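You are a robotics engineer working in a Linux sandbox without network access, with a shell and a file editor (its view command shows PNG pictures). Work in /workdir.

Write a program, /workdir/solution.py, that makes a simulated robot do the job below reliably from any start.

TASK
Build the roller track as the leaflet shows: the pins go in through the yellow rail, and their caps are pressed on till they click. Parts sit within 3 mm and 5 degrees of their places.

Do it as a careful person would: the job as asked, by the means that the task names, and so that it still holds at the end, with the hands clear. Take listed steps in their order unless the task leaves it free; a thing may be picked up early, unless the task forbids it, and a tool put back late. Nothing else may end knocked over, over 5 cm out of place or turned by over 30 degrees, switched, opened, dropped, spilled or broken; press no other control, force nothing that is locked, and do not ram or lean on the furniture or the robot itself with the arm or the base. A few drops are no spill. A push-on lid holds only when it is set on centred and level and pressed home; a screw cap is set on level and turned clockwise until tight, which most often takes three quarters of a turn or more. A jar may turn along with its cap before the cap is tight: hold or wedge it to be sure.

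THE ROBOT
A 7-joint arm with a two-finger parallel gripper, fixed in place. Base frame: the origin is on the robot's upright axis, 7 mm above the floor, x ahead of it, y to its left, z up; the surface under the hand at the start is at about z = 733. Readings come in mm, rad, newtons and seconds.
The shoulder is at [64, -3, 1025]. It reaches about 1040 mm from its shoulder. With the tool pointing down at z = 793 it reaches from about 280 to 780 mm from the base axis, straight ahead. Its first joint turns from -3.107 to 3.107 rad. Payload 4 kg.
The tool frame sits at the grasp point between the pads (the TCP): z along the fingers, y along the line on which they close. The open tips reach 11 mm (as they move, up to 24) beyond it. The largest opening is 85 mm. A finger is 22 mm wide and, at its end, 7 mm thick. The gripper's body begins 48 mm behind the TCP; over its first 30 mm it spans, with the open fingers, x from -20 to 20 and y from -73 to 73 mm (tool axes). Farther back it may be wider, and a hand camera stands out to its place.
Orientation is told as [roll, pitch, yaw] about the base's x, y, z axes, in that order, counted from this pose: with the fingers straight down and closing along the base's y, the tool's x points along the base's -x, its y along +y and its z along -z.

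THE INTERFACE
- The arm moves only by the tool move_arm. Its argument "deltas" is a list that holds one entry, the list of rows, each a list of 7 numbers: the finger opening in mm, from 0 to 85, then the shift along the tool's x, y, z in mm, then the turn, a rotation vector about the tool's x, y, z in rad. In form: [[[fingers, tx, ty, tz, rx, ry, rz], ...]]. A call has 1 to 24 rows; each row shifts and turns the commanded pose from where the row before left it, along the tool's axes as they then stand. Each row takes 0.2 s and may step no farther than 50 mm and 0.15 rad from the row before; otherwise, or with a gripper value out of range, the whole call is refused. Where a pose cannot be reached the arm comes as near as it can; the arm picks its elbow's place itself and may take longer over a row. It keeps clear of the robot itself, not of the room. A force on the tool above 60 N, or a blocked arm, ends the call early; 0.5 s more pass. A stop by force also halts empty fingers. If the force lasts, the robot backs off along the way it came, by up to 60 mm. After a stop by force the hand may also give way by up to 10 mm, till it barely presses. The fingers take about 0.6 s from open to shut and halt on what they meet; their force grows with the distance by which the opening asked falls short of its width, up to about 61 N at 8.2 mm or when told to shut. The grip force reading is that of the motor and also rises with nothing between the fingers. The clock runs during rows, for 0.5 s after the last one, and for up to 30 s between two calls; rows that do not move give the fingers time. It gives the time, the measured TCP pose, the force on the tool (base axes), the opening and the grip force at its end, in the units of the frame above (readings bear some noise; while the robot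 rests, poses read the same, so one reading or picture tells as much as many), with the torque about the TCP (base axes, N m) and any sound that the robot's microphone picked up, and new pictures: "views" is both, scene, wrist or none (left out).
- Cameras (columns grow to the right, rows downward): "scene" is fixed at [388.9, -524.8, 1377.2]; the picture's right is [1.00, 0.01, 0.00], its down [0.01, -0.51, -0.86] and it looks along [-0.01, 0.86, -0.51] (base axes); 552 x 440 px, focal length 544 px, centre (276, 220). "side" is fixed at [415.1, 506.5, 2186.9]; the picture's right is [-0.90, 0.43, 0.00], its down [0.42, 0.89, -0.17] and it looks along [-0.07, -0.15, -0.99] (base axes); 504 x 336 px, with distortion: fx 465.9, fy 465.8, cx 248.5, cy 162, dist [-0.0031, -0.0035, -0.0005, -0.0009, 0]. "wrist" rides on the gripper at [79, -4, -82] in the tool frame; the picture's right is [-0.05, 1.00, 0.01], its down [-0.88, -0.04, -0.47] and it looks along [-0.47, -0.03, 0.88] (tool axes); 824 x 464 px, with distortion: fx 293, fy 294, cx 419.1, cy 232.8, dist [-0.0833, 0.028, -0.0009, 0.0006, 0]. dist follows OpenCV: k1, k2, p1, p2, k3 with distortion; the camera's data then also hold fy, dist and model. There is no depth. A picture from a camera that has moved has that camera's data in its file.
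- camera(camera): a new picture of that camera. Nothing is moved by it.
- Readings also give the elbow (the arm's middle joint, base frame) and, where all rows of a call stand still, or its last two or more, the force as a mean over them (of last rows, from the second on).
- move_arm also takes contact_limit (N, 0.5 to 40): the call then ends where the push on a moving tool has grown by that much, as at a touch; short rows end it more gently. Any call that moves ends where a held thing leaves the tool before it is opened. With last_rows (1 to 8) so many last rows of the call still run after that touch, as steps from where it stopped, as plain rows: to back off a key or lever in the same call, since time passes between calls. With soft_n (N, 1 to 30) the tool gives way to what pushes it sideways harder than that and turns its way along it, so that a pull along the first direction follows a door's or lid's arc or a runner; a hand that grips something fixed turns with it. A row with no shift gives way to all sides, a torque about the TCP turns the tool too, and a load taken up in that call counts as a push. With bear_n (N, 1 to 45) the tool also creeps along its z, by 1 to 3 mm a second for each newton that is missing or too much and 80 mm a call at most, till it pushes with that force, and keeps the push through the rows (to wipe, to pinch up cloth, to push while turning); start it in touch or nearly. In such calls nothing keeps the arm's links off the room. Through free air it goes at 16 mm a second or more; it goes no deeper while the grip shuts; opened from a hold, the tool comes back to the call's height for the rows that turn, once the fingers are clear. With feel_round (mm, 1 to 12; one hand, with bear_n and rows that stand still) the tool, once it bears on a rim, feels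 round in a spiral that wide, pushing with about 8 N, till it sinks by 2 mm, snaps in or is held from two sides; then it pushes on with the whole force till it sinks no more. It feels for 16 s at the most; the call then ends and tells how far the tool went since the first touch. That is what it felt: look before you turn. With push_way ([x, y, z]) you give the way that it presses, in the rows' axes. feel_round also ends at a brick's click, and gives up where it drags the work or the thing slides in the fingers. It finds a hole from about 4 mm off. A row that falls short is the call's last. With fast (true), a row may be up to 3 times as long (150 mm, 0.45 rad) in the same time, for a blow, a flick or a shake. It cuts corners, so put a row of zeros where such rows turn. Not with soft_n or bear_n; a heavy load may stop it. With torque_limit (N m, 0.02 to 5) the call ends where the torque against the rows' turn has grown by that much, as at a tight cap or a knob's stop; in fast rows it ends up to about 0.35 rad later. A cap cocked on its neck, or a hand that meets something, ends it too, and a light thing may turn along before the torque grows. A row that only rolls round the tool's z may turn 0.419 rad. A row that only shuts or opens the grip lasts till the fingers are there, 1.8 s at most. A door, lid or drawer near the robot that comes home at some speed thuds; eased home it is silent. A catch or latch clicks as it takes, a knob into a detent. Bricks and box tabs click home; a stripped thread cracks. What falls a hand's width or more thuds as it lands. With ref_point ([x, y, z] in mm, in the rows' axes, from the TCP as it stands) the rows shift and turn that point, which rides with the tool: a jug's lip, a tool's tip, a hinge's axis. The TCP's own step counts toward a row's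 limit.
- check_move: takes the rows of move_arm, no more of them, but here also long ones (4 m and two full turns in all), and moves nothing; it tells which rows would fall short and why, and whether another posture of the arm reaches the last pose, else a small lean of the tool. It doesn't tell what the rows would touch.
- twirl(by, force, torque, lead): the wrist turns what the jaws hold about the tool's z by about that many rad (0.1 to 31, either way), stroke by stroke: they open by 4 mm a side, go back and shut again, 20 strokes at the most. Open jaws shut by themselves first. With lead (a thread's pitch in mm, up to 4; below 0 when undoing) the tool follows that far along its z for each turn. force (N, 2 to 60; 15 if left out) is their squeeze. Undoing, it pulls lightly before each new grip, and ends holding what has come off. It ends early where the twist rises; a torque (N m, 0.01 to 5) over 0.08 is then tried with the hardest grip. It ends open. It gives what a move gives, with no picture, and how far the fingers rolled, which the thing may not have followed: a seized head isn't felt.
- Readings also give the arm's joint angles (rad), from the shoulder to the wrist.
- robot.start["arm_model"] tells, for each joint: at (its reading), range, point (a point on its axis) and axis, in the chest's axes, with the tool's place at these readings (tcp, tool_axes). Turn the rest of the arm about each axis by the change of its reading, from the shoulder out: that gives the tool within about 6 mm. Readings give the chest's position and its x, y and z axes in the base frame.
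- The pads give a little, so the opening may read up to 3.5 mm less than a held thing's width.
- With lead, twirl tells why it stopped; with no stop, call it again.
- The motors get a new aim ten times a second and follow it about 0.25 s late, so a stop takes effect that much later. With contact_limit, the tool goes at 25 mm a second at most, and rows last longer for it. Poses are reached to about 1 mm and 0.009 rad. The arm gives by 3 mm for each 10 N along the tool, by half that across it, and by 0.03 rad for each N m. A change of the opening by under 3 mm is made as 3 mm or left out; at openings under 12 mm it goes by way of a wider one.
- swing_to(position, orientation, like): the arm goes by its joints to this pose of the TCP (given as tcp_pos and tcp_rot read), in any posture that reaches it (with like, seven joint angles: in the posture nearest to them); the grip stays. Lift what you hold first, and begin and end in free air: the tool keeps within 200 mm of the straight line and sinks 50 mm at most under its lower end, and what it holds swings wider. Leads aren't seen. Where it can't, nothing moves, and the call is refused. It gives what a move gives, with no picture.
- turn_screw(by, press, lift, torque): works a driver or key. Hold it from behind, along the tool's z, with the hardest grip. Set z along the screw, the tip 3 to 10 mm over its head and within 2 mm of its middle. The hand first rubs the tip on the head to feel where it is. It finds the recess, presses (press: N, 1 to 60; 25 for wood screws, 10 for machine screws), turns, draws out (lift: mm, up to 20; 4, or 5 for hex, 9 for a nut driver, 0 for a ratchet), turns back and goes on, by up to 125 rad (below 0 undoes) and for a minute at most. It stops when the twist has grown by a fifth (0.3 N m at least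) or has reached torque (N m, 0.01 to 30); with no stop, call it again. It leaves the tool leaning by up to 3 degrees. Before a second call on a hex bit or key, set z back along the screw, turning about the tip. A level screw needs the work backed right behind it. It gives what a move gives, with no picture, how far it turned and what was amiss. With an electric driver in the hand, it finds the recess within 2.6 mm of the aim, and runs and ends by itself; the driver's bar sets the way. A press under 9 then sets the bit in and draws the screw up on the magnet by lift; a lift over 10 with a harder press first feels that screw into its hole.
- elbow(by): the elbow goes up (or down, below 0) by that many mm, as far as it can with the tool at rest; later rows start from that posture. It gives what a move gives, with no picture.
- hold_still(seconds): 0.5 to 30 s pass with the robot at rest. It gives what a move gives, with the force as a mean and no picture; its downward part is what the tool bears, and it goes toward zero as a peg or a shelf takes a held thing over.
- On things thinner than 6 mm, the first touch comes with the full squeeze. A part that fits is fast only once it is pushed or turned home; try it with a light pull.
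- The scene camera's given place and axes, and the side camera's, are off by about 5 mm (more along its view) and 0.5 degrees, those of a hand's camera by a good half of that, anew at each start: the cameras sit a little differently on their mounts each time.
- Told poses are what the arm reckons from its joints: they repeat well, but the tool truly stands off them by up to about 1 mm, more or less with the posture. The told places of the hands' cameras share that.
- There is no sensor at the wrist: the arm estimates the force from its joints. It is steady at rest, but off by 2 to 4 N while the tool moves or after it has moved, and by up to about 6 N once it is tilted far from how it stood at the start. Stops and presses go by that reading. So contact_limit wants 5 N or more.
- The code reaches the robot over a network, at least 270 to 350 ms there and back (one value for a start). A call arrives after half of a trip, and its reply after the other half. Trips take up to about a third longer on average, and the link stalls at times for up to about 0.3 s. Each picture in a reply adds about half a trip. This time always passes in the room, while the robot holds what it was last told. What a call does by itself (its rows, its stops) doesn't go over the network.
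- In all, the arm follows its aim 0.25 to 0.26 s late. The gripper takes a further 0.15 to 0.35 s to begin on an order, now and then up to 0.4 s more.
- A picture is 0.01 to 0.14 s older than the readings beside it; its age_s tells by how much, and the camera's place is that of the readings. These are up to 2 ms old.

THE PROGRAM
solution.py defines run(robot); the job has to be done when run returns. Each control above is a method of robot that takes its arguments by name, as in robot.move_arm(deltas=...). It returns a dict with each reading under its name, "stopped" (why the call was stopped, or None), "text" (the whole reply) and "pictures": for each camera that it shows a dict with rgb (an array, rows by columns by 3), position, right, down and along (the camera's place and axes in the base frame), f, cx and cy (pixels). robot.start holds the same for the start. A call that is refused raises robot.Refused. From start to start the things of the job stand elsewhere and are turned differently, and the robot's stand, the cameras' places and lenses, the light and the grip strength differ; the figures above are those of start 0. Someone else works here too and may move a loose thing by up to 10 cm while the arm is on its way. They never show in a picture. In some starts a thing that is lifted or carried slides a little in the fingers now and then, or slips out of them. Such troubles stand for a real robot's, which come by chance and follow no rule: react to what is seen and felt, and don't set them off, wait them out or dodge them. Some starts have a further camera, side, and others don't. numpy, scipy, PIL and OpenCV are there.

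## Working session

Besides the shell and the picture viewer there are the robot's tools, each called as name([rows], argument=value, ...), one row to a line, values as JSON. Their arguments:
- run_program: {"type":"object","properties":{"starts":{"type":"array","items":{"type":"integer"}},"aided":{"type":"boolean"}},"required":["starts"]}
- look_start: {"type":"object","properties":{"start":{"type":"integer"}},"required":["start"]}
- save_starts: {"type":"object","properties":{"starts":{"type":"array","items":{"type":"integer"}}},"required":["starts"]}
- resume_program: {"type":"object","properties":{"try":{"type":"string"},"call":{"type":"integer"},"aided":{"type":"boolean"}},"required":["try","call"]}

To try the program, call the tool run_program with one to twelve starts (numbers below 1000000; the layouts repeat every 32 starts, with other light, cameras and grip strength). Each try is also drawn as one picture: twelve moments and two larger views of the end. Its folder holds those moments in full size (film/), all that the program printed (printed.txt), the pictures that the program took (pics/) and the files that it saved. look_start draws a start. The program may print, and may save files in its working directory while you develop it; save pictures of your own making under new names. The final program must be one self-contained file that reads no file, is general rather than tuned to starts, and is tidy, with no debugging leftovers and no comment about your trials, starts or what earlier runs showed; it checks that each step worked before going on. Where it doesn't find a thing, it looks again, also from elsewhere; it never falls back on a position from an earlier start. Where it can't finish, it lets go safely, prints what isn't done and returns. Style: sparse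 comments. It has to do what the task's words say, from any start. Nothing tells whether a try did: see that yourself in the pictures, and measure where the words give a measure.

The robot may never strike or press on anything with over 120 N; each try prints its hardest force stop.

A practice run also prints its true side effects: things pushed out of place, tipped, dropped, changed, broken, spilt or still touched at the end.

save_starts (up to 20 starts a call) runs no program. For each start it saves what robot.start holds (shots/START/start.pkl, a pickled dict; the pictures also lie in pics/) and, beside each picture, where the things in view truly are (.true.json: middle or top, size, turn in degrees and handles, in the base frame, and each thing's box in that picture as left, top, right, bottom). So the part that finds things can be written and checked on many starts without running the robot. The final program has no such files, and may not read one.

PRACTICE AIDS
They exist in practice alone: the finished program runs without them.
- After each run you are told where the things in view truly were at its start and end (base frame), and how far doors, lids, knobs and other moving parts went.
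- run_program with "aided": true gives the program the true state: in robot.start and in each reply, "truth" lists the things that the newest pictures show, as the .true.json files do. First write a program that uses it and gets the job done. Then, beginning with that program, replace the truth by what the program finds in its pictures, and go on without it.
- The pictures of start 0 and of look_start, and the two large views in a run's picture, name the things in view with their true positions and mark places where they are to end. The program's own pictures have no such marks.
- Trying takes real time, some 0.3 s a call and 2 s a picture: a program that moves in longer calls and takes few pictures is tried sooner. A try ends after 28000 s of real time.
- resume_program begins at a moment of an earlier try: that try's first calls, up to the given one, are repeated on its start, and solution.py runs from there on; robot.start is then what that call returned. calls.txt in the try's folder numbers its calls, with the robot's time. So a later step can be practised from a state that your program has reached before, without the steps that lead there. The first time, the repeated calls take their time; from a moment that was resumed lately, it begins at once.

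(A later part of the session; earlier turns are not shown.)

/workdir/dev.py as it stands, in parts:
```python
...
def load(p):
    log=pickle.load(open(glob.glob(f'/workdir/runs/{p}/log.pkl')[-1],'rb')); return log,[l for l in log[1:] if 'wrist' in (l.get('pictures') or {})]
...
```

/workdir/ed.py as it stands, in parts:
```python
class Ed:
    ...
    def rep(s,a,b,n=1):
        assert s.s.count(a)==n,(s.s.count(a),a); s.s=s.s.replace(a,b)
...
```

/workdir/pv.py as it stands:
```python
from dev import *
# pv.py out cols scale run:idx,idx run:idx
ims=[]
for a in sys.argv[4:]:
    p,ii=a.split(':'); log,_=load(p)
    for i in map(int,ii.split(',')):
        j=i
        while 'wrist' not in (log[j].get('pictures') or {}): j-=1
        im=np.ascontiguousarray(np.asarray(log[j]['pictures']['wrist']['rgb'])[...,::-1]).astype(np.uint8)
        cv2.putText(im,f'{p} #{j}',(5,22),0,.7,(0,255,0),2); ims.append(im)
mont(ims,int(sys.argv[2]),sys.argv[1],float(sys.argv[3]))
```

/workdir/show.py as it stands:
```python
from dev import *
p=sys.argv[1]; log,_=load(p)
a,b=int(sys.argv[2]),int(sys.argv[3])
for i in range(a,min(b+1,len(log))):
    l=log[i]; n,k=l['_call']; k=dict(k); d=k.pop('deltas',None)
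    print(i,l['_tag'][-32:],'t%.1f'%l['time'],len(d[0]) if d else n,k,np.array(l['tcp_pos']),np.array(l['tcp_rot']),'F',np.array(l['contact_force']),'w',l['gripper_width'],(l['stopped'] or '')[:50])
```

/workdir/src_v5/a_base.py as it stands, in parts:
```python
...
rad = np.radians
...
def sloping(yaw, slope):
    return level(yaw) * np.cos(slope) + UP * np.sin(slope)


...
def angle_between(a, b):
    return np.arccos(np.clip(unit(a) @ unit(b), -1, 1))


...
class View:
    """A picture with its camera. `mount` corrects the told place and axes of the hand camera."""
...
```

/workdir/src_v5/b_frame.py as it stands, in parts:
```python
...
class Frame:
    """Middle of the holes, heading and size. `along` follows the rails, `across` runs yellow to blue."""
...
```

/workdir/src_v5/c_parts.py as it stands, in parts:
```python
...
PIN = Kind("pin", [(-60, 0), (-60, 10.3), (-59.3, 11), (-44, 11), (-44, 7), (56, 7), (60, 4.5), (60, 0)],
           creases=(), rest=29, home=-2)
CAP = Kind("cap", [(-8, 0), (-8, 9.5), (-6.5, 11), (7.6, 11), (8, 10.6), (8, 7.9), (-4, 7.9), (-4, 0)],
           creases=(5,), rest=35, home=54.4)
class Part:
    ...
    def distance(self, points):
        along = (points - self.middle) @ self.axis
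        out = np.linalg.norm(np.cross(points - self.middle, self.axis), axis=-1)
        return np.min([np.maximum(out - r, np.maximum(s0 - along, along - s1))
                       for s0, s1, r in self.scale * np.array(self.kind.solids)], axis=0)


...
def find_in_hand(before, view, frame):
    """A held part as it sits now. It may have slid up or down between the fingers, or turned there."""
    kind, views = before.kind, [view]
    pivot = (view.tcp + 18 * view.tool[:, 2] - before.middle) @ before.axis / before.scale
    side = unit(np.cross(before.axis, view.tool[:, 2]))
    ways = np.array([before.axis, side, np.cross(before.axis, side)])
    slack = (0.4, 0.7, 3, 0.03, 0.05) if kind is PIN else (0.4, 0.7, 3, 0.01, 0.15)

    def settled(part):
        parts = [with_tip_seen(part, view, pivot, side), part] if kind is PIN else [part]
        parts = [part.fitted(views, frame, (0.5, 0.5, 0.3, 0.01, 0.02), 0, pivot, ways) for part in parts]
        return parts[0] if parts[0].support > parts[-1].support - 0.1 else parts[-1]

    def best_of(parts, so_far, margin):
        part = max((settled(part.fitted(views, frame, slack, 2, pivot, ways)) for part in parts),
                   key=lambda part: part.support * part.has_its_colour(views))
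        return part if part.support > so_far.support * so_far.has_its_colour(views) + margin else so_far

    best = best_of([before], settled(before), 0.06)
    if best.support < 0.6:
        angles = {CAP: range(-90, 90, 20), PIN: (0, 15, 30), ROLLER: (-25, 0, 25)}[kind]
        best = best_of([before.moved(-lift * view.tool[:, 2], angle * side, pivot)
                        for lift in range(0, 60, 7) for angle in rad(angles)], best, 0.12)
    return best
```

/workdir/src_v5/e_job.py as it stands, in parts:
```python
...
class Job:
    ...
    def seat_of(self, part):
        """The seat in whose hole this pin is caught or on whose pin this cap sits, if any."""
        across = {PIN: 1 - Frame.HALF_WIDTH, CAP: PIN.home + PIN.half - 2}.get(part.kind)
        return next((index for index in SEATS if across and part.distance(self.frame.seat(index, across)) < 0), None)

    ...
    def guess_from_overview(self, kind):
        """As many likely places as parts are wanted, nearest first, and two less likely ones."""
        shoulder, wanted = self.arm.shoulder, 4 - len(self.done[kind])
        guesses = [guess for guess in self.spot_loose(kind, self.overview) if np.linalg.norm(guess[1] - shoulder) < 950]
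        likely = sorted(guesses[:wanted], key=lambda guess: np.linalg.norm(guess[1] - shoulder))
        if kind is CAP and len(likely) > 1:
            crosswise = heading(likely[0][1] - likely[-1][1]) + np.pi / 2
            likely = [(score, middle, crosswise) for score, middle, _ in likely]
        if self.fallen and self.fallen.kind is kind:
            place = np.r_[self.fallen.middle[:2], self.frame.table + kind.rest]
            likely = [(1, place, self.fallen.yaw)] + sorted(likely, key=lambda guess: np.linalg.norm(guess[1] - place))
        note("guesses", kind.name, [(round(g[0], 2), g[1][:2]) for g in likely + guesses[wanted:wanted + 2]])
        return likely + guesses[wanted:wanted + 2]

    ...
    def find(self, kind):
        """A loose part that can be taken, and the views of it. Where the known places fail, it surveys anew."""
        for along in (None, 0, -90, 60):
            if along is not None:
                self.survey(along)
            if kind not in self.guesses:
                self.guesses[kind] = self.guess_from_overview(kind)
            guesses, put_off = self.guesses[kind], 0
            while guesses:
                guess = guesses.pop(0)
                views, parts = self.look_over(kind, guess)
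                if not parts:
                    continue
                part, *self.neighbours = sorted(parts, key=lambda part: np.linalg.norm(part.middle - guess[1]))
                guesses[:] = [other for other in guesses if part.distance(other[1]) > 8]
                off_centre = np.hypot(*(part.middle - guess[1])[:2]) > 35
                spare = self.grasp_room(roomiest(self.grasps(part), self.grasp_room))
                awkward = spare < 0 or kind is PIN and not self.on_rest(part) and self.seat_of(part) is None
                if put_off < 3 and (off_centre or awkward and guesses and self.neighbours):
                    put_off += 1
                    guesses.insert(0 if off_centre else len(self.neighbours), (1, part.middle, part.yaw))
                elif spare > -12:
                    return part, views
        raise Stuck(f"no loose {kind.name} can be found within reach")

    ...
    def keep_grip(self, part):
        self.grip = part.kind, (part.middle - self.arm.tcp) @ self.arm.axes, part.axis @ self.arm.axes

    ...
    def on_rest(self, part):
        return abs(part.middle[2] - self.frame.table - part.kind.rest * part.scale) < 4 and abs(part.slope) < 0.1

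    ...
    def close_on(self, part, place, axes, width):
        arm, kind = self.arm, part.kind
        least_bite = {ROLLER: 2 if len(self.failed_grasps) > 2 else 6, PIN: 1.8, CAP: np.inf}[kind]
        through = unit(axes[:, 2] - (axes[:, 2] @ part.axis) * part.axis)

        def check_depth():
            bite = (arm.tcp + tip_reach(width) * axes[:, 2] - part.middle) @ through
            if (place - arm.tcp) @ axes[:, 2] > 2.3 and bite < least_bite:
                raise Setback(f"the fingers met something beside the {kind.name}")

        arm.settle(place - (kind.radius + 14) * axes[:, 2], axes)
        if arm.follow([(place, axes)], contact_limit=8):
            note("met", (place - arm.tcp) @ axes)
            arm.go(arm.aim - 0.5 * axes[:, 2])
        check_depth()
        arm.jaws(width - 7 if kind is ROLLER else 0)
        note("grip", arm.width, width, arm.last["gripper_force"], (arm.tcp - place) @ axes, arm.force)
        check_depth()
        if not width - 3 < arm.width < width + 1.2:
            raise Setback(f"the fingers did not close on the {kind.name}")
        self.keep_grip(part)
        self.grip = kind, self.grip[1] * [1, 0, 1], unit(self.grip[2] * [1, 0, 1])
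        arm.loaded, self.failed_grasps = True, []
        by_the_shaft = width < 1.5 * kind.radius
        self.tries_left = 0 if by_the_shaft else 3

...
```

View /workdir/v/a.png

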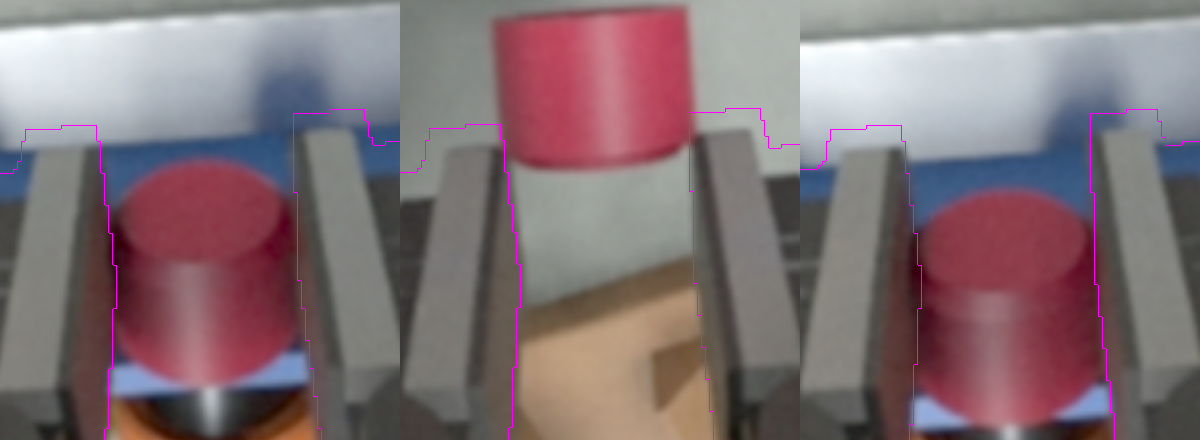

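```bash
cd /workdir && cat > /tmp/e.py <<'E'
import sys; sys.path.insert(0,'/workdir')
from ed import Ed
with Ed('c_parts.py') as e:
    e.rep('for lift in range(0, 60, 7) for angle','for lift in range(-7, 60, 7) for angle')
with Ed('e_job.py') as e:
    e.rep("awkward = spare < 0 or kind is PIN and not self.on_rest(part) and self.seat_of(part) is None",
          "awkward = spare < 0 or self.failed_grasps and not self.beds[kind]")
    e.rep('''        if kind is CAP and len(likely) > 1:
''','''        if kind is PIN and len(likely) > 2:
            # A pin that lies apart from the row is off its rest and may roll away, so it comes first.
            gaps = [sorted(np.linalg.norm(guess[1] - other[1]) for other in likely)[1] for guess in likely]
            if max(gaps) > 1.2 * np.median(gaps):
                likely.insert(0, likely.pop(np.argmax(gaps)))
        if kind is CAP and len(likely) > 1:
''')
    e.rep('''        self.keep_grip(part)
        if not self.tries_left:
''','''        self.keep_grip(part)
        if not self.tries_left or part.kind is CAP and angle_between(part.axis, before.axis) > rad(20):
''')
E
python3 /tmp/e.py; python3 holds.py 036_start200; python3 - <<'E'
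from dev import *
for run,n,k,h,x,m,l in pickle.load(open('runs/036_start200/holds.pkl','rb')):
    if k!='cap': continue
    fr=Frame(x); b=Part(CAP,h[:3],sloping(*h[3:5]),h[5]); v=View(l,mount=m)
    p=find_in_hand(b,v,fr); print(n,(p.middle-b.middle)@v.tool,np.degrees(p.slope-b.slope).round(),p.support,p.distance(v.tcp+20*v.tool[:,2]))
E
grep -h "guesses pin" runs/03[56]*/notes.txt | python3 -c "
import sys,re,numpy as np
for l in sys.stdin:
    P=np.array([x.split() for x in re.findall(r'\[([^\]]*)\]',l)],float)[:4]
    g=np.sort(np.linalg.norm(P[:,None]-P,axis=2),1)[:,1]; print(g.round(),round(g.max()/np.median(g),2),end=' | ')
"
```

```text
036_start200 13
276 [-0.33  0.19 -0.07] 0.0 0.8602026 -0.5201760053493798
310 [-0.25 -0.34 -0.08] 0.0 0.7554641 0.7096915932500183
346 [-0.23  1.09 19.58] -25.0 0.7884602 8.016756703491918
373 [-0.07 -0.25 -1.21] 1.0 0.85633343 0.20061886337331547
408 [-0.33  0.12 -0.06] 0.0 0.8447554 -0.1470056876460184
[49. 49. 49. 50.] 1.01 | [51. 51. 50. 50.] 1.01 | [50. 50. 50. 51.] 1.01 | [53. 53. 52. 52.] 1.0 | [51. 50. 50. 50.] 1.02 | [51. 50. 50. 50.] 1.03 | [51. 50. 50. 52.] 1.02 | [51. 51. 51. 52.] 1.02 | [70. 51. 51. 52.] 1.36 | [50. 50. 50. 50.] 1.0 | [51. 48. 48. 49.] 1.04 | [51. 50. 47. 47.] 1.06 | [53. 53. 52. 52.] 1.02 | [47. 47. 48. 49.] 1.01 | [73. 50. 50. 50.] 1.46 | [452.  58.  58.] 7.77 | [50. 52. 71. 50.] 1.38 | [49. 48. 48. 49.] 1.01 | [35. 35. 43. 72.] 1.84 | [56. 55. 51. 51.] 1.06 | [50. 50. 50. 50.] 1.0 | [52. 50. 50. 51.] 1.04 | [58. 50. 50. 50.] 1.16 | 
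```

```bash
cd /workdir && sed -i 's/for lift in range(-7, 60, 7)/for lift in range(0, 60, 7)/' src/c_parts.py && python3 build.py logger.py
```

```text
(no output)
```

run_program(starts=[239,242,248,249,250,254,271,274,280,281])

```text
start 239: the program ran to its end; ended at 906 s after 448 calls; force stops 0; side effects: none; picture: runs/037_start239/film.png
truly, at the start (base frame, mm): roller middle [647.0, 109.0, 775.0], turned 150.0 degrees; axle pin middle [149.0, 570.0, 760.0], turned 114.0 degrees; roller middle [679.0, 159.0, 775.0], turned 57.0 degrees; axle pin middle [220.0, 584.0, 768.0], turned -68.0 degrees; roller middle [711.0, 209.0, 775.0], turned -123.0 degrees; axle pin middle [265.0, 604.0, 768.0], turned -68.0 degrees; roller middle [743.0, 259.0, 775.0], turned 57.0 degrees; axle pin middle [311.0, 625.0, 768.0], turned -68.0 degrees; axle cap middle [205.0, 394.0, 773.0], turned 13.0 degrees; axle cap middle [255.0, 405.0, 773.0], turned 13.0 degrees; axle cap middle [305.0, 416.0, 773.0], turned -100.0 degrees; axle cap middle [355.0, 427.0, 773.0], turned 13.0 degrees; cap board middle [280.0, 411.0, 754.0], turned -77.0 degrees
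truly, at the end (base frame, mm): roller middle [507.0, 404.0, 783.0], turned 47.0 degrees; axle pin middle [399.0, 285.0, 784.0], turned 47.0 degrees; roller middle [470.0, 366.0, 783.0], turned 47.0 degrees; axle pin middle [472.0, 364.0, 784.0], turned 47.0 degrees; roller middle [433.0, 326.0, 783.0], turned 47.0 degrees; axle pin middle [435.0, 324.0, 784.0], turned 47.0 degrees; roller middle [396.0, 287.0, 783.0], turned 47.0 degrees; axle pin middle [509.0, 402.0, 784.0], turned 47.0 degrees; axle cap middle [470.0, 440.0, 784.0], turned 48.0 degrees; axle cap middle [432.0, 401.0, 784.0], turned -133.0 degrees; axle cap middle [396.0, 362.0, 784.0], turned 47.0 degrees; axle cap middle [359.0, 323.0, 784.0], turned 47.0 degrees; cap board middle [285.0, 412.0, 754.0], turned -77.0 degrees; leaflet middle [644.0, 590.0, 867.0], turned -62.0 degrees; pin board middle [238.0, 601.0, 752.0], turned -66.0 degrees; roller board middle [696.0, 185.0, 754.0], turned -33.0 degrees
Setback: the fingers did not close on the pin
The track is built: four rollers, four pins, and four caps that clicked.
calls 449 pics 114 time 905.2 cpu 53

start 242: the program ran to its end; ended at 826 s after 399 calls; force stops 0; side effects: none; picture: runs/037_start242/film.png
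truly, at the start (base frame, mm): roller middle [177.0, 332.0, 785.0], turned -124.0 degrees; axle pin middle [697.0, -53.0, 771.0], turned -176.0 degrees; roller middle [215.0, 379.0, 785.0], turned -126.0 degrees; axle pin middle [709.0, 15.0, 778.0], turned -89.0 degrees; roller middle [254.0, 426.0, 785.0], turned 47.0 degrees; axle pin middle [691.0, 65.0, 778.0], turned 57.0 degrees; roller middle [293.0, 473.0, 785.0], turned 51.0 degrees; axle pin middle [687.0, 115.0, 778.0], turned 3.0 degrees; axle cap middle [373.0, 372.0, 783.0], turned 124.0 degrees; axle cap middle [400.0, 413.0, 783.0], turned 126.0 degrees; axle cap middle [426.0, 453.0, 783.0], turned 125.0 degrees; axle cap middle [452.0, 494.0, 783.0], turned 112.0 degrees; pin board middle [685.0, 39.0, 762.0], turned 4.0 degrees
truly, at the end (base frame, mm): roller middle [530.0, 258.0, 794.0], turned 41.0 degrees; axle pin middle [532.0, 256.0, 794.0], turned 41.0 degrees; roller middle [488.0, 223.0, 794.0], turned 41.0 degrees; axle pin middle [407.0, 148.0, 794.0], turned 41.0 degrees; roller middle [447.0, 186.0, 794.0], turned 41.0 degrees; axle pin middle [490.0, 220.0, 794.0], turned 41.0 degrees; roller middle [405.0, 150.0, 794.0], turned 41.0 degrees; axle pin middle [449.0, 184.0, 794.0], turned 41.0 degrees; axle cap middle [495.0, 298.0, 794.0], turned -141.0 degrees; axle cap middle [454.0, 262.0, 794.0], turned 41.0 degrees; axle cap middle [412.0, 226.0, 794.0], turned 41.0 degrees; axle cap middle [371.0, 190.0, 794.0], turned 42.0 degrees; cap board middle [414.0, 434.0, 763.0], turned -33.0 degrees; roller board middle [235.0, 403.0, 764.0], turned -39.0 degrees; pin board middle [685.0, 38.0, 762.0], turned 4.0 degrees; leaflet middle [788.0, 381.0, 888.0], turned -53.0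 degrees
The track is built: four rollers, four pins, and four caps that clicked.
calls 400 pics 95 time 825.4 cpu 57

start 248: the program ran to its end; ended at 802 s after 407 calls; force stops 0; side effects: none; picture: runs/037_start248/film.png
truly, at the start (base frame, mm): roller middle [658.0, 164.0, 767.0], turned 32.0 degrees; axle pin middle [239.0, 568.0, 760.0], turned 149.0 degrees; roller middle [609.0, 133.0, 767.0], turned 32.0 degrees; axle pin middle [194.0, 512.0, 753.0], turned -34.0 degrees; roller middle [559.0, 102.0, 767.0], turned 32.0 degrees; axle pin middle [172.0, 474.0, 753.0], turned -38.0 degrees; roller middle [510.0, 71.0, 767.0], turned -153.0 degrees; axle pin middle [157.0, 447.0, 760.0], turned 149.0 degrees; axle cap middle [301.0, 348.0, 767.0], turned 162.0 degrees; axle cap middle [317.0, 396.0, 767.0], turned -57.0 degrees; axle cap middle [333.0, 444.0, 767.0], turned -71.0 degrees; axle cap middle [349.0, 493.0, 767.0], turned -43.0 degrees; roller board middle [584.0, 118.0, 746.0], turned 122.0 degrees; cap board middle [325.0, 420.0, 747.0], turned -18.0 degrees
truly, at the end (base frame, mm): roller middle [412.0, 239.0, 775.0], turned 42.0 degrees; axle pin middle [531.0, 343.0, 776.0], turned 42.0 degrees; roller middle [451.0, 275.0, 775.0], turned 42.0 degrees; axle pin middle [415.0, 237.0, 776.0], turned 42.0 degrees; roller middle [491.0, 310.0, 775.0], turned 42.0 degrees; axle pin middle [453.0, 273.0, 776.0], turned 42.0 degrees; roller middle [529.0, 345.0, 775.0], turned 42.0 degrees; axle pin middle [493.0, 308.0, 776.0], turned 42.0 degrees; axle cap middle [496.0, 383.0, 776.0], turned 45.0 degrees; axle cap middle [457.0, 347.0, 776.0], turned 42.0 degrees; axle cap middle [417.0, 312.0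, 776.0], turned -139.0 degrees; axle cap middle [379.0, 277.0, 776.0], turned 42.0 degrees; cap board middle [325.0, 421.0, 747.0], turned -18.0 degrees; roller board middle [584.0, 118.0, 746.0], turned 122.0 degrees; leaflet middle [710.0, 444.0, 865.0], turned -58.0 degrees; pin board middle [204.0, 503.0, 744.0], turned 146.0 degrees
The track is built: four rollers, four pins, and four caps that clicked.
calls 408 pics 95 time 802.0 cpu 24

start 249: the program ran to its end; ended at 737 s after 348 calls; force stops 0; side effects: none; picture: runs/037_start249/film.png
truly, at the start (base frame, mm): roller middle [601.0, 130.0, 774.0], turned 135.0 degrees; axle pin middle [241.0, 507.0, 760.0], turned 133.0 degrees; roller middle [645.0, 172.0, 774.0], turned -139.0 degrees; axle pin middle [298.0, 548.0, 767.0], turned -30.0 degrees; roller middle [689.0, 215.0, 774.0], turned 44.0 degrees; axle pin middle [334.0, 585.0, 767.0], turned -63.0 degrees; roller middle [733.0, 257.0, 774.0], turned 135.0 degrees; axle pin middle [370.0, 621.0, 767.0], turned -52.0 degrees; axle cap middle [373.0, 417.0, 773.0], turned 135.0 degrees; axle cap middle [409.0, 454.0, 773.0], turned 149.0 degrees; axle cap middle [446.0, 490.0, 773.0], turned 135.0 degrees; axle cap middle [482.0, 527.0, 773.0], turned 135.0 degrees; roller board middle [667.0, 193.0, 753.0], turned -46.0 degrees
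truly, at the end (base frame, mm): roller middle [553.0, 377.0, 783.0], turned -133.0 degrees; axle pin middle [675.0, 319.0, 754.0], turned -114.0 degrees; roller middle [515.0, 336.0, 783.0], turned -133.0 degrees; axle pin middle [297.0, 548.0, 767.0], turned 45.0 degrees; roller middle [477.0, 297.0, 783.0], turned -133.0 degrees; axle pin middle [334.0, 584.0, 767.0], turned 44.0 degrees; roller middle [439.0, 256.0, 783.0], turned 47.0 degrees; axle pin middle [370.0, 621.0, 767.0], turned 44.0 degrees; axle cap middle [434.0, 383.0, 773.0], turned 52.0 degrees; axle cap middle [494.0, 396.0, 752.0], turned 156.0 degrees; axle cap middle [508.0, 456.0, 773.0], turned 48.0 degrees; axle cap middle [540.0, 496.0, 773.0], turned -134.0 degrees; cap board middle [486.0, 441.0, 753.0], turned -43.0 degrees; roller board middle [673.0, 206.0, 753.0], turned -53.0 degrees; pin board middle [310.0, 572.0, 751.0], turned -45.0 degrees; leaflet middle [780.0, 463.0, 863.0], turned -43.0 degrees
Setback: the fingers met something beside the pin
Setback: the part slipped out of the fingers
Setback: the fingers met something beside the pin
Setback: the fingers met something beside the pin
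Setback: the fingers met something beside the pin
Setback: the fingers met something beside the pin
Setback: the fingers met something beside the pin
Setback: the fingers met something beside the pin
Setback: the fingers met something beside the pin
Setback: the fingers met something beside the pin
Setback: the fingers met something beside the pin
Not finished, as the fingers met something beside the pin. Still to be fitted: 0 rollers, 4 pins, 4 caps.
calls 349 pics 108 time 737.1 cpu 52

start 250: the program ran to its end; ended at 769 s after 409 calls; force stops 0; side effects: none; picture: runs/037_start250/film.png
truly, at the start (base frame, mm): roller middle [379.0, 448.0, 776.0], turned 28.0 degrees; axle pin middle [639.0, -46.0, 769.0], turned -99.0 degrees; roller middle [428.0, 482.0, 776.0], turned -139.0 degrees; axle pin middle [691.0, -55.0, 769.0], turned 32.0 degrees; roller middle [478.0, 517.0, 776.0], turned 35.0 degrees; axle pin middle [739.0, -33.0, 769.0], turned -93.0 degrees; roller middle [527.0, 551.0, 776.0], turned -139.0 degrees; axle pin middle [789.0, -26.0, 769.0], turned -66.0 degrees; axle cap middle [348.0, 211.0, 775.0], turned 146.0 degrees; axle cap middle [376.0, 251.0, 775.0], turned 146.0 degrees; axle cap middle [403.0, 291.0, 775.0], turned 146.0 degrees; axle cap middle [431.0, 331.0, 775.0], turned 146.0 degrees; cap board middle [390.0, 271.0, 755.0], turned -34.0 degrees; roller board middle [453.0, 500.0, 755.0], turned -55.0 degrees
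truly, at the end (base frame, mm): roller middle [615.0, 274.0, 785.0], turned 43.0 degrees; axle pin middle [617.0, 272.0, 785.0], turned 43.0 degrees; roller middle [576.0, 237.0, 785.0], turned 43.0 degrees; axle pin middle [578.0, 235.0, 785.0], turned 43.0 degrees; roller middle [536.0, 200.0, 785.0], turned 43.0 degrees; axle pin middle [538.0, 197.0, 785.0], turned 43.0 degrees; roller middle [497.0, 162.0, 785.0], turned 43.0 degrees; axle pin middle [499.0, 160.0, 785.0], turned 43.0 degrees; axle cap middle [579.0, 312.0, 785.0], turned -137.0 degrees; axle cap middle [540.0, 275.0, 785.0], turned -137.0 degrees; axle cap middle [500.0, 238.0, 785.0], turned -137.0 degrees; axle cap middle [461.0, 200.0, 785.0], turned -137.0 degrees; cap board middle [389.0, 271.0, 755.0], turned -34.0 degrees; leaflet middle [795.0, 341.0, 866.0], turned -43.0 degrees; roller board middle [453.0, 499.0, 755.0], turned -55.0 degrees; pin board middle [713.0, -28.0, 753.0], turned -82.0 degrees
The track is built: four rollers, four pins, and four caps that clicked.
calls 410 pics 95 time 768.4 cpu 23

start 254: the program ran to its end; ended at 819 s after 395 calls; force stops 0; side effects: none; picture: runs/037_start254/film.png
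truly, at the start (base frame, mm): roller middle [158.0, 537.0, 777.0], turned 69.0 degrees; axle pin middle [648.0, 266.0, 771.0], turned -75.0 degrees; roller middle [178.0, 592.0, 777.0], turned 69.0 degrees; axle pin middle [688.0, 307.0, 770.0], turned -91.0 degrees; roller middle [199.0, 648.0, 777.0], turned 68.0 degrees; axle pin middle [736.0, 321.0, 770.0], turned -58.0 degrees; roller middle [220.0, 703.0, 777.0], turned 69.0 degrees; axle pin middle [784.0, 334.0, 770.0], turned -58.0 degrees; axle cap middle [296.0, 508.0, 775.0], turned -108.0 degrees; axle cap middle [308.0, 552.0, 775.0], turned -108.0 degrees; axle cap middle [319.0, 596.0, 776.0], turned 20.0 degrees; axle cap middle [331.0, 640.0, 775.0], turned -108.0 degrees; pin board middle [710.0, 321.0, 755.0], turned -74.0 degrees
truly, at the end (base frame, mm): roller middle [504.0, 512.0, 786.0], turned 51.0 degrees; axle pin middle [506.0, 510.0, 786.0], turned 51.0 degrees; roller middle [470.0, 471.0, 786.0], turned 51.0 degrees; axle pin middle [472.0, 469.0, 786.0], turned 51.0 degrees; roller middle [436.0, 429.0, 786.0], turned 50.0 degrees; axle pin middle [438.0, 428.0, 786.0], turned 50.0 degrees; roller middle [402.0, 388.0, 786.0], turned 51.0 degrees; axle pin middle [404.0, 387.0, 786.0], turned 51.0 degrees; axle cap middle [464.0, 545.0, 786.0], turned 51.0 degrees; axle cap middle [430.0, 504.0, 786.0], turned 51.0 degrees; axle cap middle [396.0, 462.0, 786.0], turned 51.0 degrees; axle cap middle [362.0, 421.0, 786.0], turned 51.0 degrees; cap board middle [313.0, 574.0, 756.0], turned -15.0 degrees; roller board middle [188.0, 621.0, 757.0], turned -20.0 degrees; pin board middle [710.0, 321.0, 755.0], turned -74.0 degrees; leaflet middle [591.0, 760.0, 869.0], turned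 -21.0 degrees
The track is built: four rollers, four pins, and four caps that clicked.
calls 396 pics 95 time 818.5 cpu 50

start 271: the program ran to its end; ended at 908 s after 456 calls; force stops 0; side effects: none; picture: runs/037_start271/film.png
truly, at the start (base frame, mm): roller middle [647.0, 109.0, 775.0], turned 150.0 degrees; axle pin middle [149.0, 570.0, 760.0], turned 114.0 degrees; roller middle [679.0, 159.0, 775.0], turned 57.0 degrees; axle pin middle [220.0, 584.0, 768.0], turned -68.0 degrees; roller middle [711.0, 209.0, 775.0], turned -123.0 degrees; axle pin middle [265.0, 604.0, 768.0], turned -68.0 degrees; roller middle [743.0, 259.0, 775.0], turned 57.0 degrees; axle pin middle [311.0, 625.0, 768.0], turned -68.0 degrees; axle cap middle [205.0, 394.0, 773.0], turned 13.0 degrees; axle cap middle [255.0, 405.0, 773.0], turned 13.0 degrees; axle cap middle [305.0, 416.0, 773.0], turned -100.0 degrees; axle cap middle [355.0, 427.0, 773.0], turned 13.0 degrees; roller board middle [695.0, 184.0, 754.0], turned -33.0 degrees; cap board middle [280.0, 411.0, 754.0], turned -77.0 degrees
truly, at the end (base frame, mm): roller middle [507.0, 405.0, 783.0], turned 47.0 degrees; axle pin middle [398.0, 285.0, 784.0], turned -133.0 degrees; roller middle [470.0, 366.0, 783.0], turned 47.0 degrees; axle pin middle [472.0, 364.0, 784.0], turned 47.0 degrees; roller middle [433.0, 326.0, 783.0], turned 47.0 degrees; axle pin middle [436.0, 324.0, 784.0], turned 47.0 degrees; roller middle [396.0, 287.0, 783.0], turned 47.0 degrees; axle pin middle [509.0, 403.0, 784.0], turned 47.0 degrees; axle cap middle [469.0, 440.0, 784.0], turned -134.0 degrees; axle cap middle [432.0, 401.0, 784.0], turned 47.0 degrees; axle cap middle [396.0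, 362.0, 784.0], turned 47.0 degrees; axle cap middle [359.0, 323.0, 784.0], turned 48.0 degrees; cap board middle [282.0, 411.0, 754.0], turned -78.0 degrees; leaflet middle [644.0, 590.0, 867.0], turned -62.0 degrees; pin board middle [239.0, 602.0, 752.0], turned -66.0 degrees; roller board middle [696.0, 185.0, 754.0], turned -33.0 degrees
Setback: the fingers met something beside the pin
The track is built: four rollers, four pins, and four caps that clicked.
calls 457 pics 117 time 907.9 cpu 53

start 274: the program ran to its end; ended at 793 s after 401 calls; force stops 0; side effects: none; picture: runs/037_start274/film.png
truly, at the start (base frame, mm): roller middle [177.0, 332.0, 785.0], turned -124.0 degrees; axle pin middle [697.0, -53.0, 771.0], turned -177.0 degrees; roller middle [215.0, 379.0, 785.0], turned -126.0 degrees; axle pin middle [695.0, 14.0, 778.0], turned -50.0 degrees; roller middle [254.0, 426.0, 785.0], turned 47.0 degrees; axle pin middle [691.0, 65.0, 778.0], turned 57.0 degrees; roller middle [293.0, 473.0, 785.0], turned 51.0 degrees; axle pin middle [687.0, 115.0, 778.0], turned 3.0 degrees; axle cap middle [373.0, 372.0, 783.0], turned 124.0 degrees; axle cap middle [400.0, 413.0, 783.0], turned 126.0 degrees; axle cap middle [426.0, 453.0, 783.0], turned 125.0 degrees; axle cap middle [452.0, 494.0, 783.0], turned 112.0 degrees
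truly, at the end (base frame, mm): roller middle [530.0, 258.0, 794.0], turned 41.0 degrees; axle pin middle [532.0, 256.0, 794.0], turned 41.0 degrees; roller middle [488.0, 223.0, 794.0], turned 41.0 degrees; axle pin middle [448.0, 184.0, 794.0], turned 41.0 degrees; roller middle [447.0, 187.0, 794.0], turned 41.0 degrees; axle pin middle [490.0, 220.0, 794.0], turned 41.0 degrees; roller middle [405.0, 151.0, 794.0], turned 41.0 degrees; axle pin middle [407.0, 148.0, 794.0], turned 41.0 degrees; axle cap middle [495.0, 298.0, 794.0], turned 41.0 degrees; axle cap middle [453.0, 262.0, 794.0], turned 44.0 degrees; axle cap middle [412.0, 226.0, 794.0], turned 41.0 degrees; axle cap middle [371.0, 190.0, 794.0], turned 41.0 degrees; cap board middle [414.0, 434.0, 763.0], turned -33.0 degrees; roller board middle [235.0, 403.0, 764.0], turned -39.0 degrees; pin board middle [685.0, 38.0, 762.0], turned 4.0 degrees; leaflet middle [788.0, 381.0, 888.0], turned -53.0 degrees
The track is built: four rollers, four pins, and four caps that clicked.
calls 402 pics 95 time 792.8 cpu 34

start 280: the program ran to its end; ended at 918 s after 444 calls; force stops 0; side effects: none; picture: runs/037_start280/film.png
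truly, at the start (base frame, mm): roller middle [658.0, 164.0, 767.0], turned 32.0 degrees; axle pin middle [239.0, 568.0, 760.0], turned 149.0 degrees; roller middle [609.0, 133.0, 767.0], turned 32.0 degrees; axle pin middle [194.0, 512.0, 753.0], turned -34.0 degrees; roller middle [559.0, 102.0, 767.0], turned 32.0 degrees; axle pin middle [172.0, 474.0, 753.0], turned -38.0 degrees; roller middle [510.0, 71.0, 767.0], turned -153.0 degrees; axle pin middle [157.0, 447.0, 760.0], turned 149.0 degrees; axle cap middle [301.0, 348.0, 767.0], turned 162.0 degrees; axle cap middle [317.0, 396.0, 767.0], turned -57.0 degrees; axle cap middle [333.0, 444.0, 767.0], turned -71.0 degrees; axle cap middle [349.0, 493.0, 767.0], turned -43.0 degrees; roller board middle [584.0, 118.0, 746.0], turned 122.0 degrees; leaflet middle [710.0, 444.0, 865.0], turned -58.0 degrees; cap board middle [325.0, 420.0, 747.0], turned -18.0 degrees
truly, at the end (base frame, mm): roller middle [412.0, 239.0, 775.0], turned -138.0 degrees; axle pin middle [531.0, 343.0, 776.0], turned 42.0 degrees; roller middle [452.0, 274.0, 775.0], turned -138.0 degrees; axle pin middle [414.0, 237.0, 776.0], turned -138.0 degrees; roller middle [491.0, 310.0, 775.0], turned 42.0 degrees; axle pin middle [454.0, 272.0, 776.0], turned 42.0 degrees; roller middle [529.0, 345.0, 775.0], turned 42.0 degrees; axle pin middle [493.0, 308.0, 776.0], turned 42.0 degrees; axle cap middle [496.0, 383.0, 776.0], turned -138.0 degrees; axle cap middle [457.0, 347.0, 776.0], turned 42.0 degrees; axle cap middle [418.0, 312.0, 776.0], turned -138.0 degrees; axle cap middle [378.0, 277.0, 776.0], turned -138.0 degrees; cap board middle [325.0, 421.0, 747.0], turned -18.0 degrees; roller board middle [585.0, 119.0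, 746.0], turned 122.0 degrees; leaflet middle [710.0, 444.0, 865.0], turned -58.0 degrees; pin board middle [204.0, 503.0, 744.0], turned 146.0 degrees
Setback: the part slipped out of the fingers
The track is built: four rollers, four pins, and four caps that clicked.
calls 445 pics 109 time 917.4 cpu 58

start 281: the program ran to its end; ended at 804 s after 423 calls; force stops 0; side effects: none; picture: runs/037_start281/film.png
truly, at the start (base frame, mm): roller middle [601.0, 130.0, 774.0], turned 135.0 degrees; axle pin middle [241.0, 507.0, 760.0], turned 133.0 degrees; roller middle [645.0, 172.0, 774.0], turned -139.0 degrees; axle pin middle [298.0, 548.0, 767.0], turned -30.0 degrees; roller middle [689.0, 214.0, 774.0], turned 44.0 degrees; axle pin middle [334.0, 585.0, 767.0], turned -63.0 degrees; roller middle [733.0, 257.0, 774.0], turned 135.0 degrees; axle pin middle [370.0, 621.0, 767.0], turned -52.0 degrees; axle cap middle [373.0, 417.0, 773.0], turned 135.0 degrees; axle cap middle [409.0, 453.0, 773.0], turned 149.0 degrees; axle cap middle [446.0, 490.0, 773.0], turned 135.0 degrees; axle cap middle [482.0, 527.0, 773.0], turned 135.0 degrees; cap board middle [428.0, 472.0, 753.0], turned -45.0 degrees; roller board middle [667.0, 193.0, 753.0], turned -46.0 degrees; pin board middle [310.0, 572.0, 751.0], turned -45.0 degrees; leaflet middle [780.0, 463.0, 863.0], turned -43.0 degrees
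truly, at the end (base frame, mm): roller middle [552.0, 377.0, 783.0], turned 47.0 degrees; axle pin middle [555.0, 375.0, 784.0], turned 47.0 degrees; roller middle [514.0, 337.0, 783.0], turned 47.0 degrees; axle pin middle [517.0, 335.0, 784.0], turned 47.0 degrees; roller middle [476.0, 297.0, 783.0], turned 47.0 degrees; axle pin middle [479.0, 295.0, 784.0], turned 47.0 degrees; roller middle [438.0, 257.0, 783.0], turned 47.0 degrees; axle pin middle [440.0, 255.0, 784.0], turned 47.0 degrees; axle cap middle [514.0, 414.0, 784.0], turned 47.0 degrees; axle cap middle [476.0, 374.0, 784.0], turned 47.0 degrees; axle cap middle [438.0, 333.0, 784.0], turned 47.0 degrees; axle cap middle [399.0, 293.0, 784.0], turned -134.0 degrees; cap board middle [427.0, 471.0, 753.0], turned -45.0 degrees; roller board middle [667.0, 193.0, 753.0], turned -46.0 degrees; pin board middle [309.0, 571.0, 751.0], turned -45.0 degrees; leaflet middle [780.0, 463.0, 863.0], turned -43.0 degrees
Setback: the fingers met something beside the pin
The track is built: four rollers, four pins, and four caps that clicked.
calls 424 pics 108 time 804.1 cpu 27
```

```bash
cd /workdir && for s in 239 271 281 249; do echo == $s; awk '/guesses pin/{f=1} f' runs/037_start$s/notes.txt | grep -v "  id " | sed -n '2,15p' | cut -c1-150; done
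```

```text
== 239
#138 seen pin [150.4 566.6 768.5] (<149,570,760.6 y114 s-2 @0.75> <220,584,767.6 y115 s0 @0.74> <265,604,768.1 y115 s0 @0.71>)
#140 pick pin <149,570,760.7 y114 s-3 @0.73> 0.65
#140 grasp [114.5 0.00 -17.5] 0
#143 grip 23.60 21.09 32.60 [-1.6 -1.3 -3.0] [-0.10 -1.5 5.4]
#145 SETBACK the fingers did not close on the pin
#148   !! pick>find>look_over>travel>raise_elbow None {'out of reach, approached as far as the arm can': 'row 1'}
#153 seen pin [149.2 570.2 760.6] (<218,585,767.6 y114 s-0 @0.61> <264,605,768.1 y114 s-0 @0.72>)
#159 seen pin [218.4 584.9 767.6] (<218,585,768.5 y114 s-0 @0.78> <264,605,767.6 y114 s-0 @0.67> <309,625,767.4 y114 s0 @0.69>)
#165 seen pin [268.4 598.6 768.5] (<264,605,768.2 y114 s-0 @0.79> <309,625,767.8 y114 s-0 @0.67> <218,584,768.5 y114 s-0 @0.78>)
#171 seen pin [314.4 618.6 768.5] (<310,625,768.2 y114 s-0 @0.77> <264,604,768.3 y114 s-0 @0.80> <218,584,768.5 y114 s-0 @0.84>)
#173 pick pin <309,625,768.2 y114 s0 @0.76> 0.76
#173 grasp [113.9 0.00 -20.0] 0
#178 grip 21.30 21.09 31.70 [0.78 -0.34 -0.04] [-0.81 -0.97 0.15]
#183 hold pin [-0.45 0.14 0.18] 0.08 <581,304,799.6 y137 s-4 @0.82> 21.30
== 271
#137 seen pin [152.2 564.2 768.3] (<150,570,760.1 y114 s-2 @0.75> <221,584,767.3 y114 s0 @0.73> <267,604,767.4 y114 s-0 @0.69>)
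#139 pick pin <150,571,760.5 y114 s-2 @0.71> 0.66
#139 grasp [114.3 0.00 -17.6] 0
#142 grip 20.90 21.10 54.70 [-1.9 -0.58 -5.4] [1.2 0.81 8.5]
#144 SETBACK the fingers met something beside the pin
#151 seen pin [150.0 570.1 760.1] (<220,585,768.2 y114 s-0 @0.69> <265,605,768.3 y114 s-0 @0.76>)
#157 seen pin [219.8 585.3 768.2] (<220,585,768.4 y114 s-0 @0.80> <265,605,768.2 y114 s-0 @0.81> <311,625,768.4 y114 s0 @0.71>)
#163 seen pin [268.2 600.2 768.3] (<265,605,767.8 y114 s-0 @0.77> <311,625,767.8 y114 s-0 @0.71> <220,585,768.3 y114 s0 @0.83>)
#169 seen pin [314.2 620.2 768.3] (<311,625,768.1 y114 s-0 @0.81> <265,605,768.0 y114 s-0 @0.81> <220,585,768.1 y114 s-0 @0.86>)
#171 pick pin <311,625,768.1 y114 s0 @0.81> 0.84
#171 grasp [113.7 0.00 -20.0] 0
#177 grip 21.20 21.10 54.80 [0.43 0.39 -1.1] [0.59 1.7 0.66]
#182 hold pin [0.03 0.09 0.16] 0.10 <582,303,799.3 y137 s-4 @0.84> 21.20
#186 pin in 14.39 (0 0) [1.8 0.73 0.00]
== 281
#130 seen pin [245.4 502.3 767.5] (<241,507,759.8 y133 s-2 @0.81> <298,548,766.9 y135 s-0 @0.78> <335,585,767.1 y135 s0 @0.84>)
#132 pick pin <241,507,759.9 y133 s-2 @0.81> 0.86
#132 grasp [133.4 0.00 -17.8] 0
#138 grip 21.60 21.72 29.90 [-0.26 0.84 -4.3] [0.95 -3.6 7.5]
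#140 SETBACK the fingers met something beside the pin
#147 seen pin [241.3 506.9 759.8] (<238,504,759.6 y135 s-2 @0.80> <296,547,767.0 y135 s0 @0.75> <333,583,767.6 y134 s-0 @0.80>)
#153 seen pin [299.4 546.3 767.5] (<296,547,766.6 y135 s-0 @0.77> <333,584,767.0 y135 s0 @0.78> <238,504,759.7 y135 s-2 @0.93>)
#159 seen pin [335.4 582.3 767.5] (<333,583,766.8 y135 s-0 @0.75> <369,620,767.0 y135 s0 @0.79> <296,548,767.7 y135 s-0 @0.83>)
#165 seen pin [238.1 504.0 759.6] (<238,504,759.8 y135 s-2 @0.81> <297,547,766.8 y134 s-0 @0.72> <333,583,767.4 y135 s-0 @0.80>)
#167 pick pin <238,504,759.9 y135 s-2 @0.78> 0.77
#167 grasp [135.2 -9.0 -17.6] 0
#171 grip 21.20 21.72 30.20 [0.21 -0.14 -0.22] [-1.8 -0.06 -0.09]
#176 hold pin [-0.50 -0.13 -0.01] 0.05 <628,273,798.7 y137 s-4 @0.79> 21.20
#181 pin in 14.41 (0 0) [-1.1 -0.47 0.30]
== 249
#136 seen pin [244.1 503.7 767.3] (<241,507,760.0 y134 s-1 @0.78> <298,549,766.9 y135 s-0 @0.79> <334,585,767.0 y136 s0 @0.77>)
#138 pick pin <241,507,759.9 y134 s-2 @0.75> 0.75
#138 grasp [133.6 0.00 -17.9] 0
#142 grip 21.20 21.71 36.00 [-0.04 -0.10 -4.2] [1.5 -1.9 5.7]
#144 SETBACK the fingers met something beside the pin
#151 seen pin [240.9 507.0 760.0] (<241,507,759.5 y134 s-2 @0.77> <297,548,767.1 y135 s0 @0.73> <332,584,767.7 y135 s-0 @0.75>)
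#157 seen pin [300.1 545.7 767.3] (<297,548,767.0 y135 s-0 @0.74> <333,585,766.5 y135 s0 @0.71> <241,507,759.8 y134 s-2 @0.83>)
#163 seen pin [336.1 581.7 767.3] (<333,584,766.9 y135 s-0 @0.75> <369,621,766.4 y135 s-0 @0.70> <297,548,767.6 y135 s-0 @0.81>)
#169 seen pin [240.5 506.9 759.5] (<240,507,759.1 y134 s-2 @0.76> <297,549,766.4 y135 s-0 @0.73> <333,585,766.9 y135 s-0 @0.74>)
#171 pick pin <241,507,759.3 y134 s-2 @0.68> 0.49
#171 grasp [134.6 -9.0 -17.8] 0
#174 grip 21.50 21.71 35.80 [-0.09 0.31 0.24] [1.5 1.3 -0.44]
#179 hold pin [-3.7 -5.3 -19.3] -21.28 <630,268,780.6 y140 s-25 @0.55> 21.20
#184 pin in 13.96 (0 0) [-0.27 -11.7 6.0]
```

```bash
cd /workdir && awk '/^#184 /{f=1} f' runs/037_start249/notes.txt | grep -v -E "  id |home roller" | head -32 | cut -c1-150; python3 show.py 037_start249 139 144 | cut -c1-150;  python3 pv.py v/a.png 3 0.6 037_start249:132,138,179,215,230,340
```

```text
#184 pin in 13.96 (0 0) [-0.27 -11.7 6.0]
#185   !! insert_pin>push_to stopped in row 8: the held thing left the tool; the commande 
#185 SETBACK the part slipped out of the fingers
#202 guesses pin ((1 [590.0 342.9]) (0.23 [659.7 304.1]) (0.25 [334.5 582.6]) (0.26 [370.5 618.6]) (0.23 [300.5 544.6]) (0.17 [403.7 252.1]) (0.14 [61
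#208 seen pin [590.0 342.9 767.7] (<663,308,754.1 y129 s-9 @0.87>)
#214 seen pin [663.1 307.8 754.1] (<663,308,754.2 y129 s-9 @0.76>)
#216 pick pin <663,308,754.3 y129 s-9 @0.72> 0.64
#216 grasp [129.4 -3.0 -10.9] 0
#221 grip 0.00 21.71 27.00 [-0.54 -2.5 -14.5] [0.42 -1.3 14.1]
#223 SETBACK the fingers met something beside the pin
#230 seen pin [663.1 307.5 754.2] (<667,316,754.5 y124 s-9 @0.73>)
#232 pick pin <667,316,754.5 y124 s-9 @0.70> 0.60
#232 grasp [124.2 0.00 -4.9] 0
#235 grip 0.00 21.71 26.20 [0.84 -4.7 -15.6] [1.8 0.24 13.3]
#237 SETBACK the fingers met something beside the pin
#244 seen pin [666.7 316.4 754.5] (<673,321,754.2 y123 s-9 @0.73>)
#246 pick pin <673,321,754.3 y123 s-9 @0.73> 0.74
#246 grasp [123.0 -3.0 -11.0] 0
#249   !! pick>close_on stopped in row 1: the force on the tool changed by as much a 
#249 met [0.13 -0.02 6.1]
#252 SETBACK the fingers met something beside the pin
#259 seen pin [673.1 320.9 754.2] (<673,321,754.5 y123 s-9 @0.78>)
#261 pick pin <673,321,754.3 y123 s-9 @0.74> 0.62
#261 grasp [124.5 -11.9 -10.9] 0
#264   !! pick>close_on stopped in row 1: the force on the tool changed by as much a 
#264 met [-0.15 0.27 6.3]
#267 SETBACK the fingers met something beside the pin
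#274 seen pin [673.1 321.1 754.5] (<673,321,754.1 y123 s-9 @0.78>)
#276 pick pin <673,321,754.2 y123 s-9 @0.73> 0.66
#276 grasp [122.7 0.00 0.80] 0
#278   !! pick>close_on stopped in row 1: the force on the tool changed by as much a 
#278 met [-0.17 0.73 5.4]
139 pick>close_on>settle>go t281.4 4 {'contact_limit': 15} [287.  458.2 802.6] [ 0.   -0.31  2.33] F [ 0.  -1.  -0.3] w 30.5 
140 pick>close_on>settle>go t282.8 2 {'contact_limit': 15} [287.2 458.2 802.8] [ 0.   -0.31  2.33] F [ 0.  -1.  -0.4] w 30.5 
141 pick>close_on t284.7 1 {'contact_limit': 8} [282.8 463.4 779.6] [ 0.   -0.31  2.33] F [ 2.3  1.8 -0.3] w 30.5 
142 pick>close_on>jaws t286.8 3 {} [283.2 462.7 783.1] [-0.01 -0.32  2.33] F [ 1.  -3.2  8. ] w 21.2 
143 pick>jaws t289.1 3 {} [283.3 462.9 783.1] [-0.01 -0.32  2.33] F [ 1.   0.  -0.5] w 29.5 
144 pick t290.8 4 {} [293.7 451.4 830.2] [ 0.   -0.31  2.33] F [1.3 0.7 0.1] w 29.5 
```

View /workdir/v/a.png

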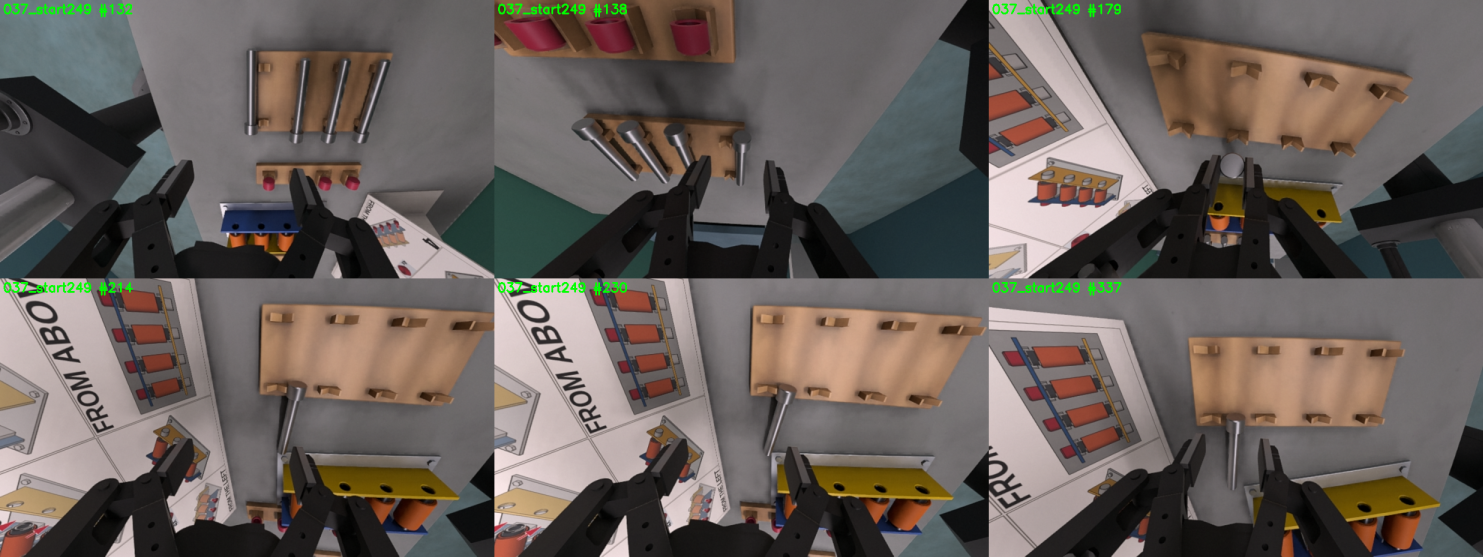

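```bash
cd /workdir && python3 show.py 037_start249 174 186 | cut -c1-150;  python3 pv.py v/a.png 2 0.9 037_start249:171,179,190,193
```

```text
174 pick>close_on>jaws t341.6 3 {} [280.9 460.4 781.6] [-0.17 -0.31  2.4 ] F [ 1.4  1.3 -0.5] w 21.5 
175 pick>go t343.1 3 {} [280.9 461.  793.8] [-0.17 -0.31  2.4 ] F [ 0.9 -0.1 -1.3] w 21.5 
176 pick>go t345.2 2 {} [286.2 445.  828.9] [-0.17 -0.31  2.4 ] F [-1.2  0.8  0.3] w 21.2 
177 insert_pin>travel>rise>go t346.4 1 {} [285.7 444.2 845.5] [-0.16 -0.31  2.4 ] F [ 1.4 -0.6 -3.1] w 21.2 
178 insert_pin>travel t352.2 24 {} [672.9 234.3 845.9] [-0.   -0.28  2.38] F [-1.   0.5 -2.1] w 21.2 
179 insert_pin>travel>go t355.0 3 {'contact_limit': 15, 'views': 'wrist'} [673.6 233.2 824.5] [-0.   -0.28  2.39] F [ 0.9  0.9 -1.2] w 21.2 
180 insert_pin>settle>go t358.4 5 {'contact_limit': 15} [681.8 246.7 813.4] [-0.34 -0.63  2.55] F [ 7.6 -4.9  0.4] w 21.5 
181 insert_pin>settle>go t359.8 2 {'contact_limit': 15} [681.9 248.  814. ] [-0.34 -0.62  2.55] F [10.2 -9.9  5.2] w 21.5 
182 insert_pin>settle>go t361.1 2 {'contact_limit': 15} [680.6 249.1 814.2] [-0.34 -0.62  2.55] F [ 13.2 -11.8   6.3] w 21.5 
183 insert_pin>settle>go t362.4 2 {'contact_limit': 15} [675.3 255.7 809.1] [-0.34 -0.63  2.55] F [ 8.2 -7.8  3.4] w 21.2 
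184 insert_pin>push_to t365.3 10 {'contact_limit': 10} [664.8 265.3 808.8] [-0.35 -0.65  2.55] F [ 8.3 -8.2  6. ] w 21.2 
185 insert_pin>push_to t367.7 22 {'contact_limit': 16} [637.9 292.4 795. ] [-0.33 -0.74  2.54] F [ 1.2  0.9 -0.3] w 0.0 stopped in row 8: the held thi
186 survey>view_from>travel>rise>go t370.0 3 {} [638.1 292.4 844.9] [-0.33 -0.74  2.54] F [1.7 0.6 0.1] w 84.8 
```

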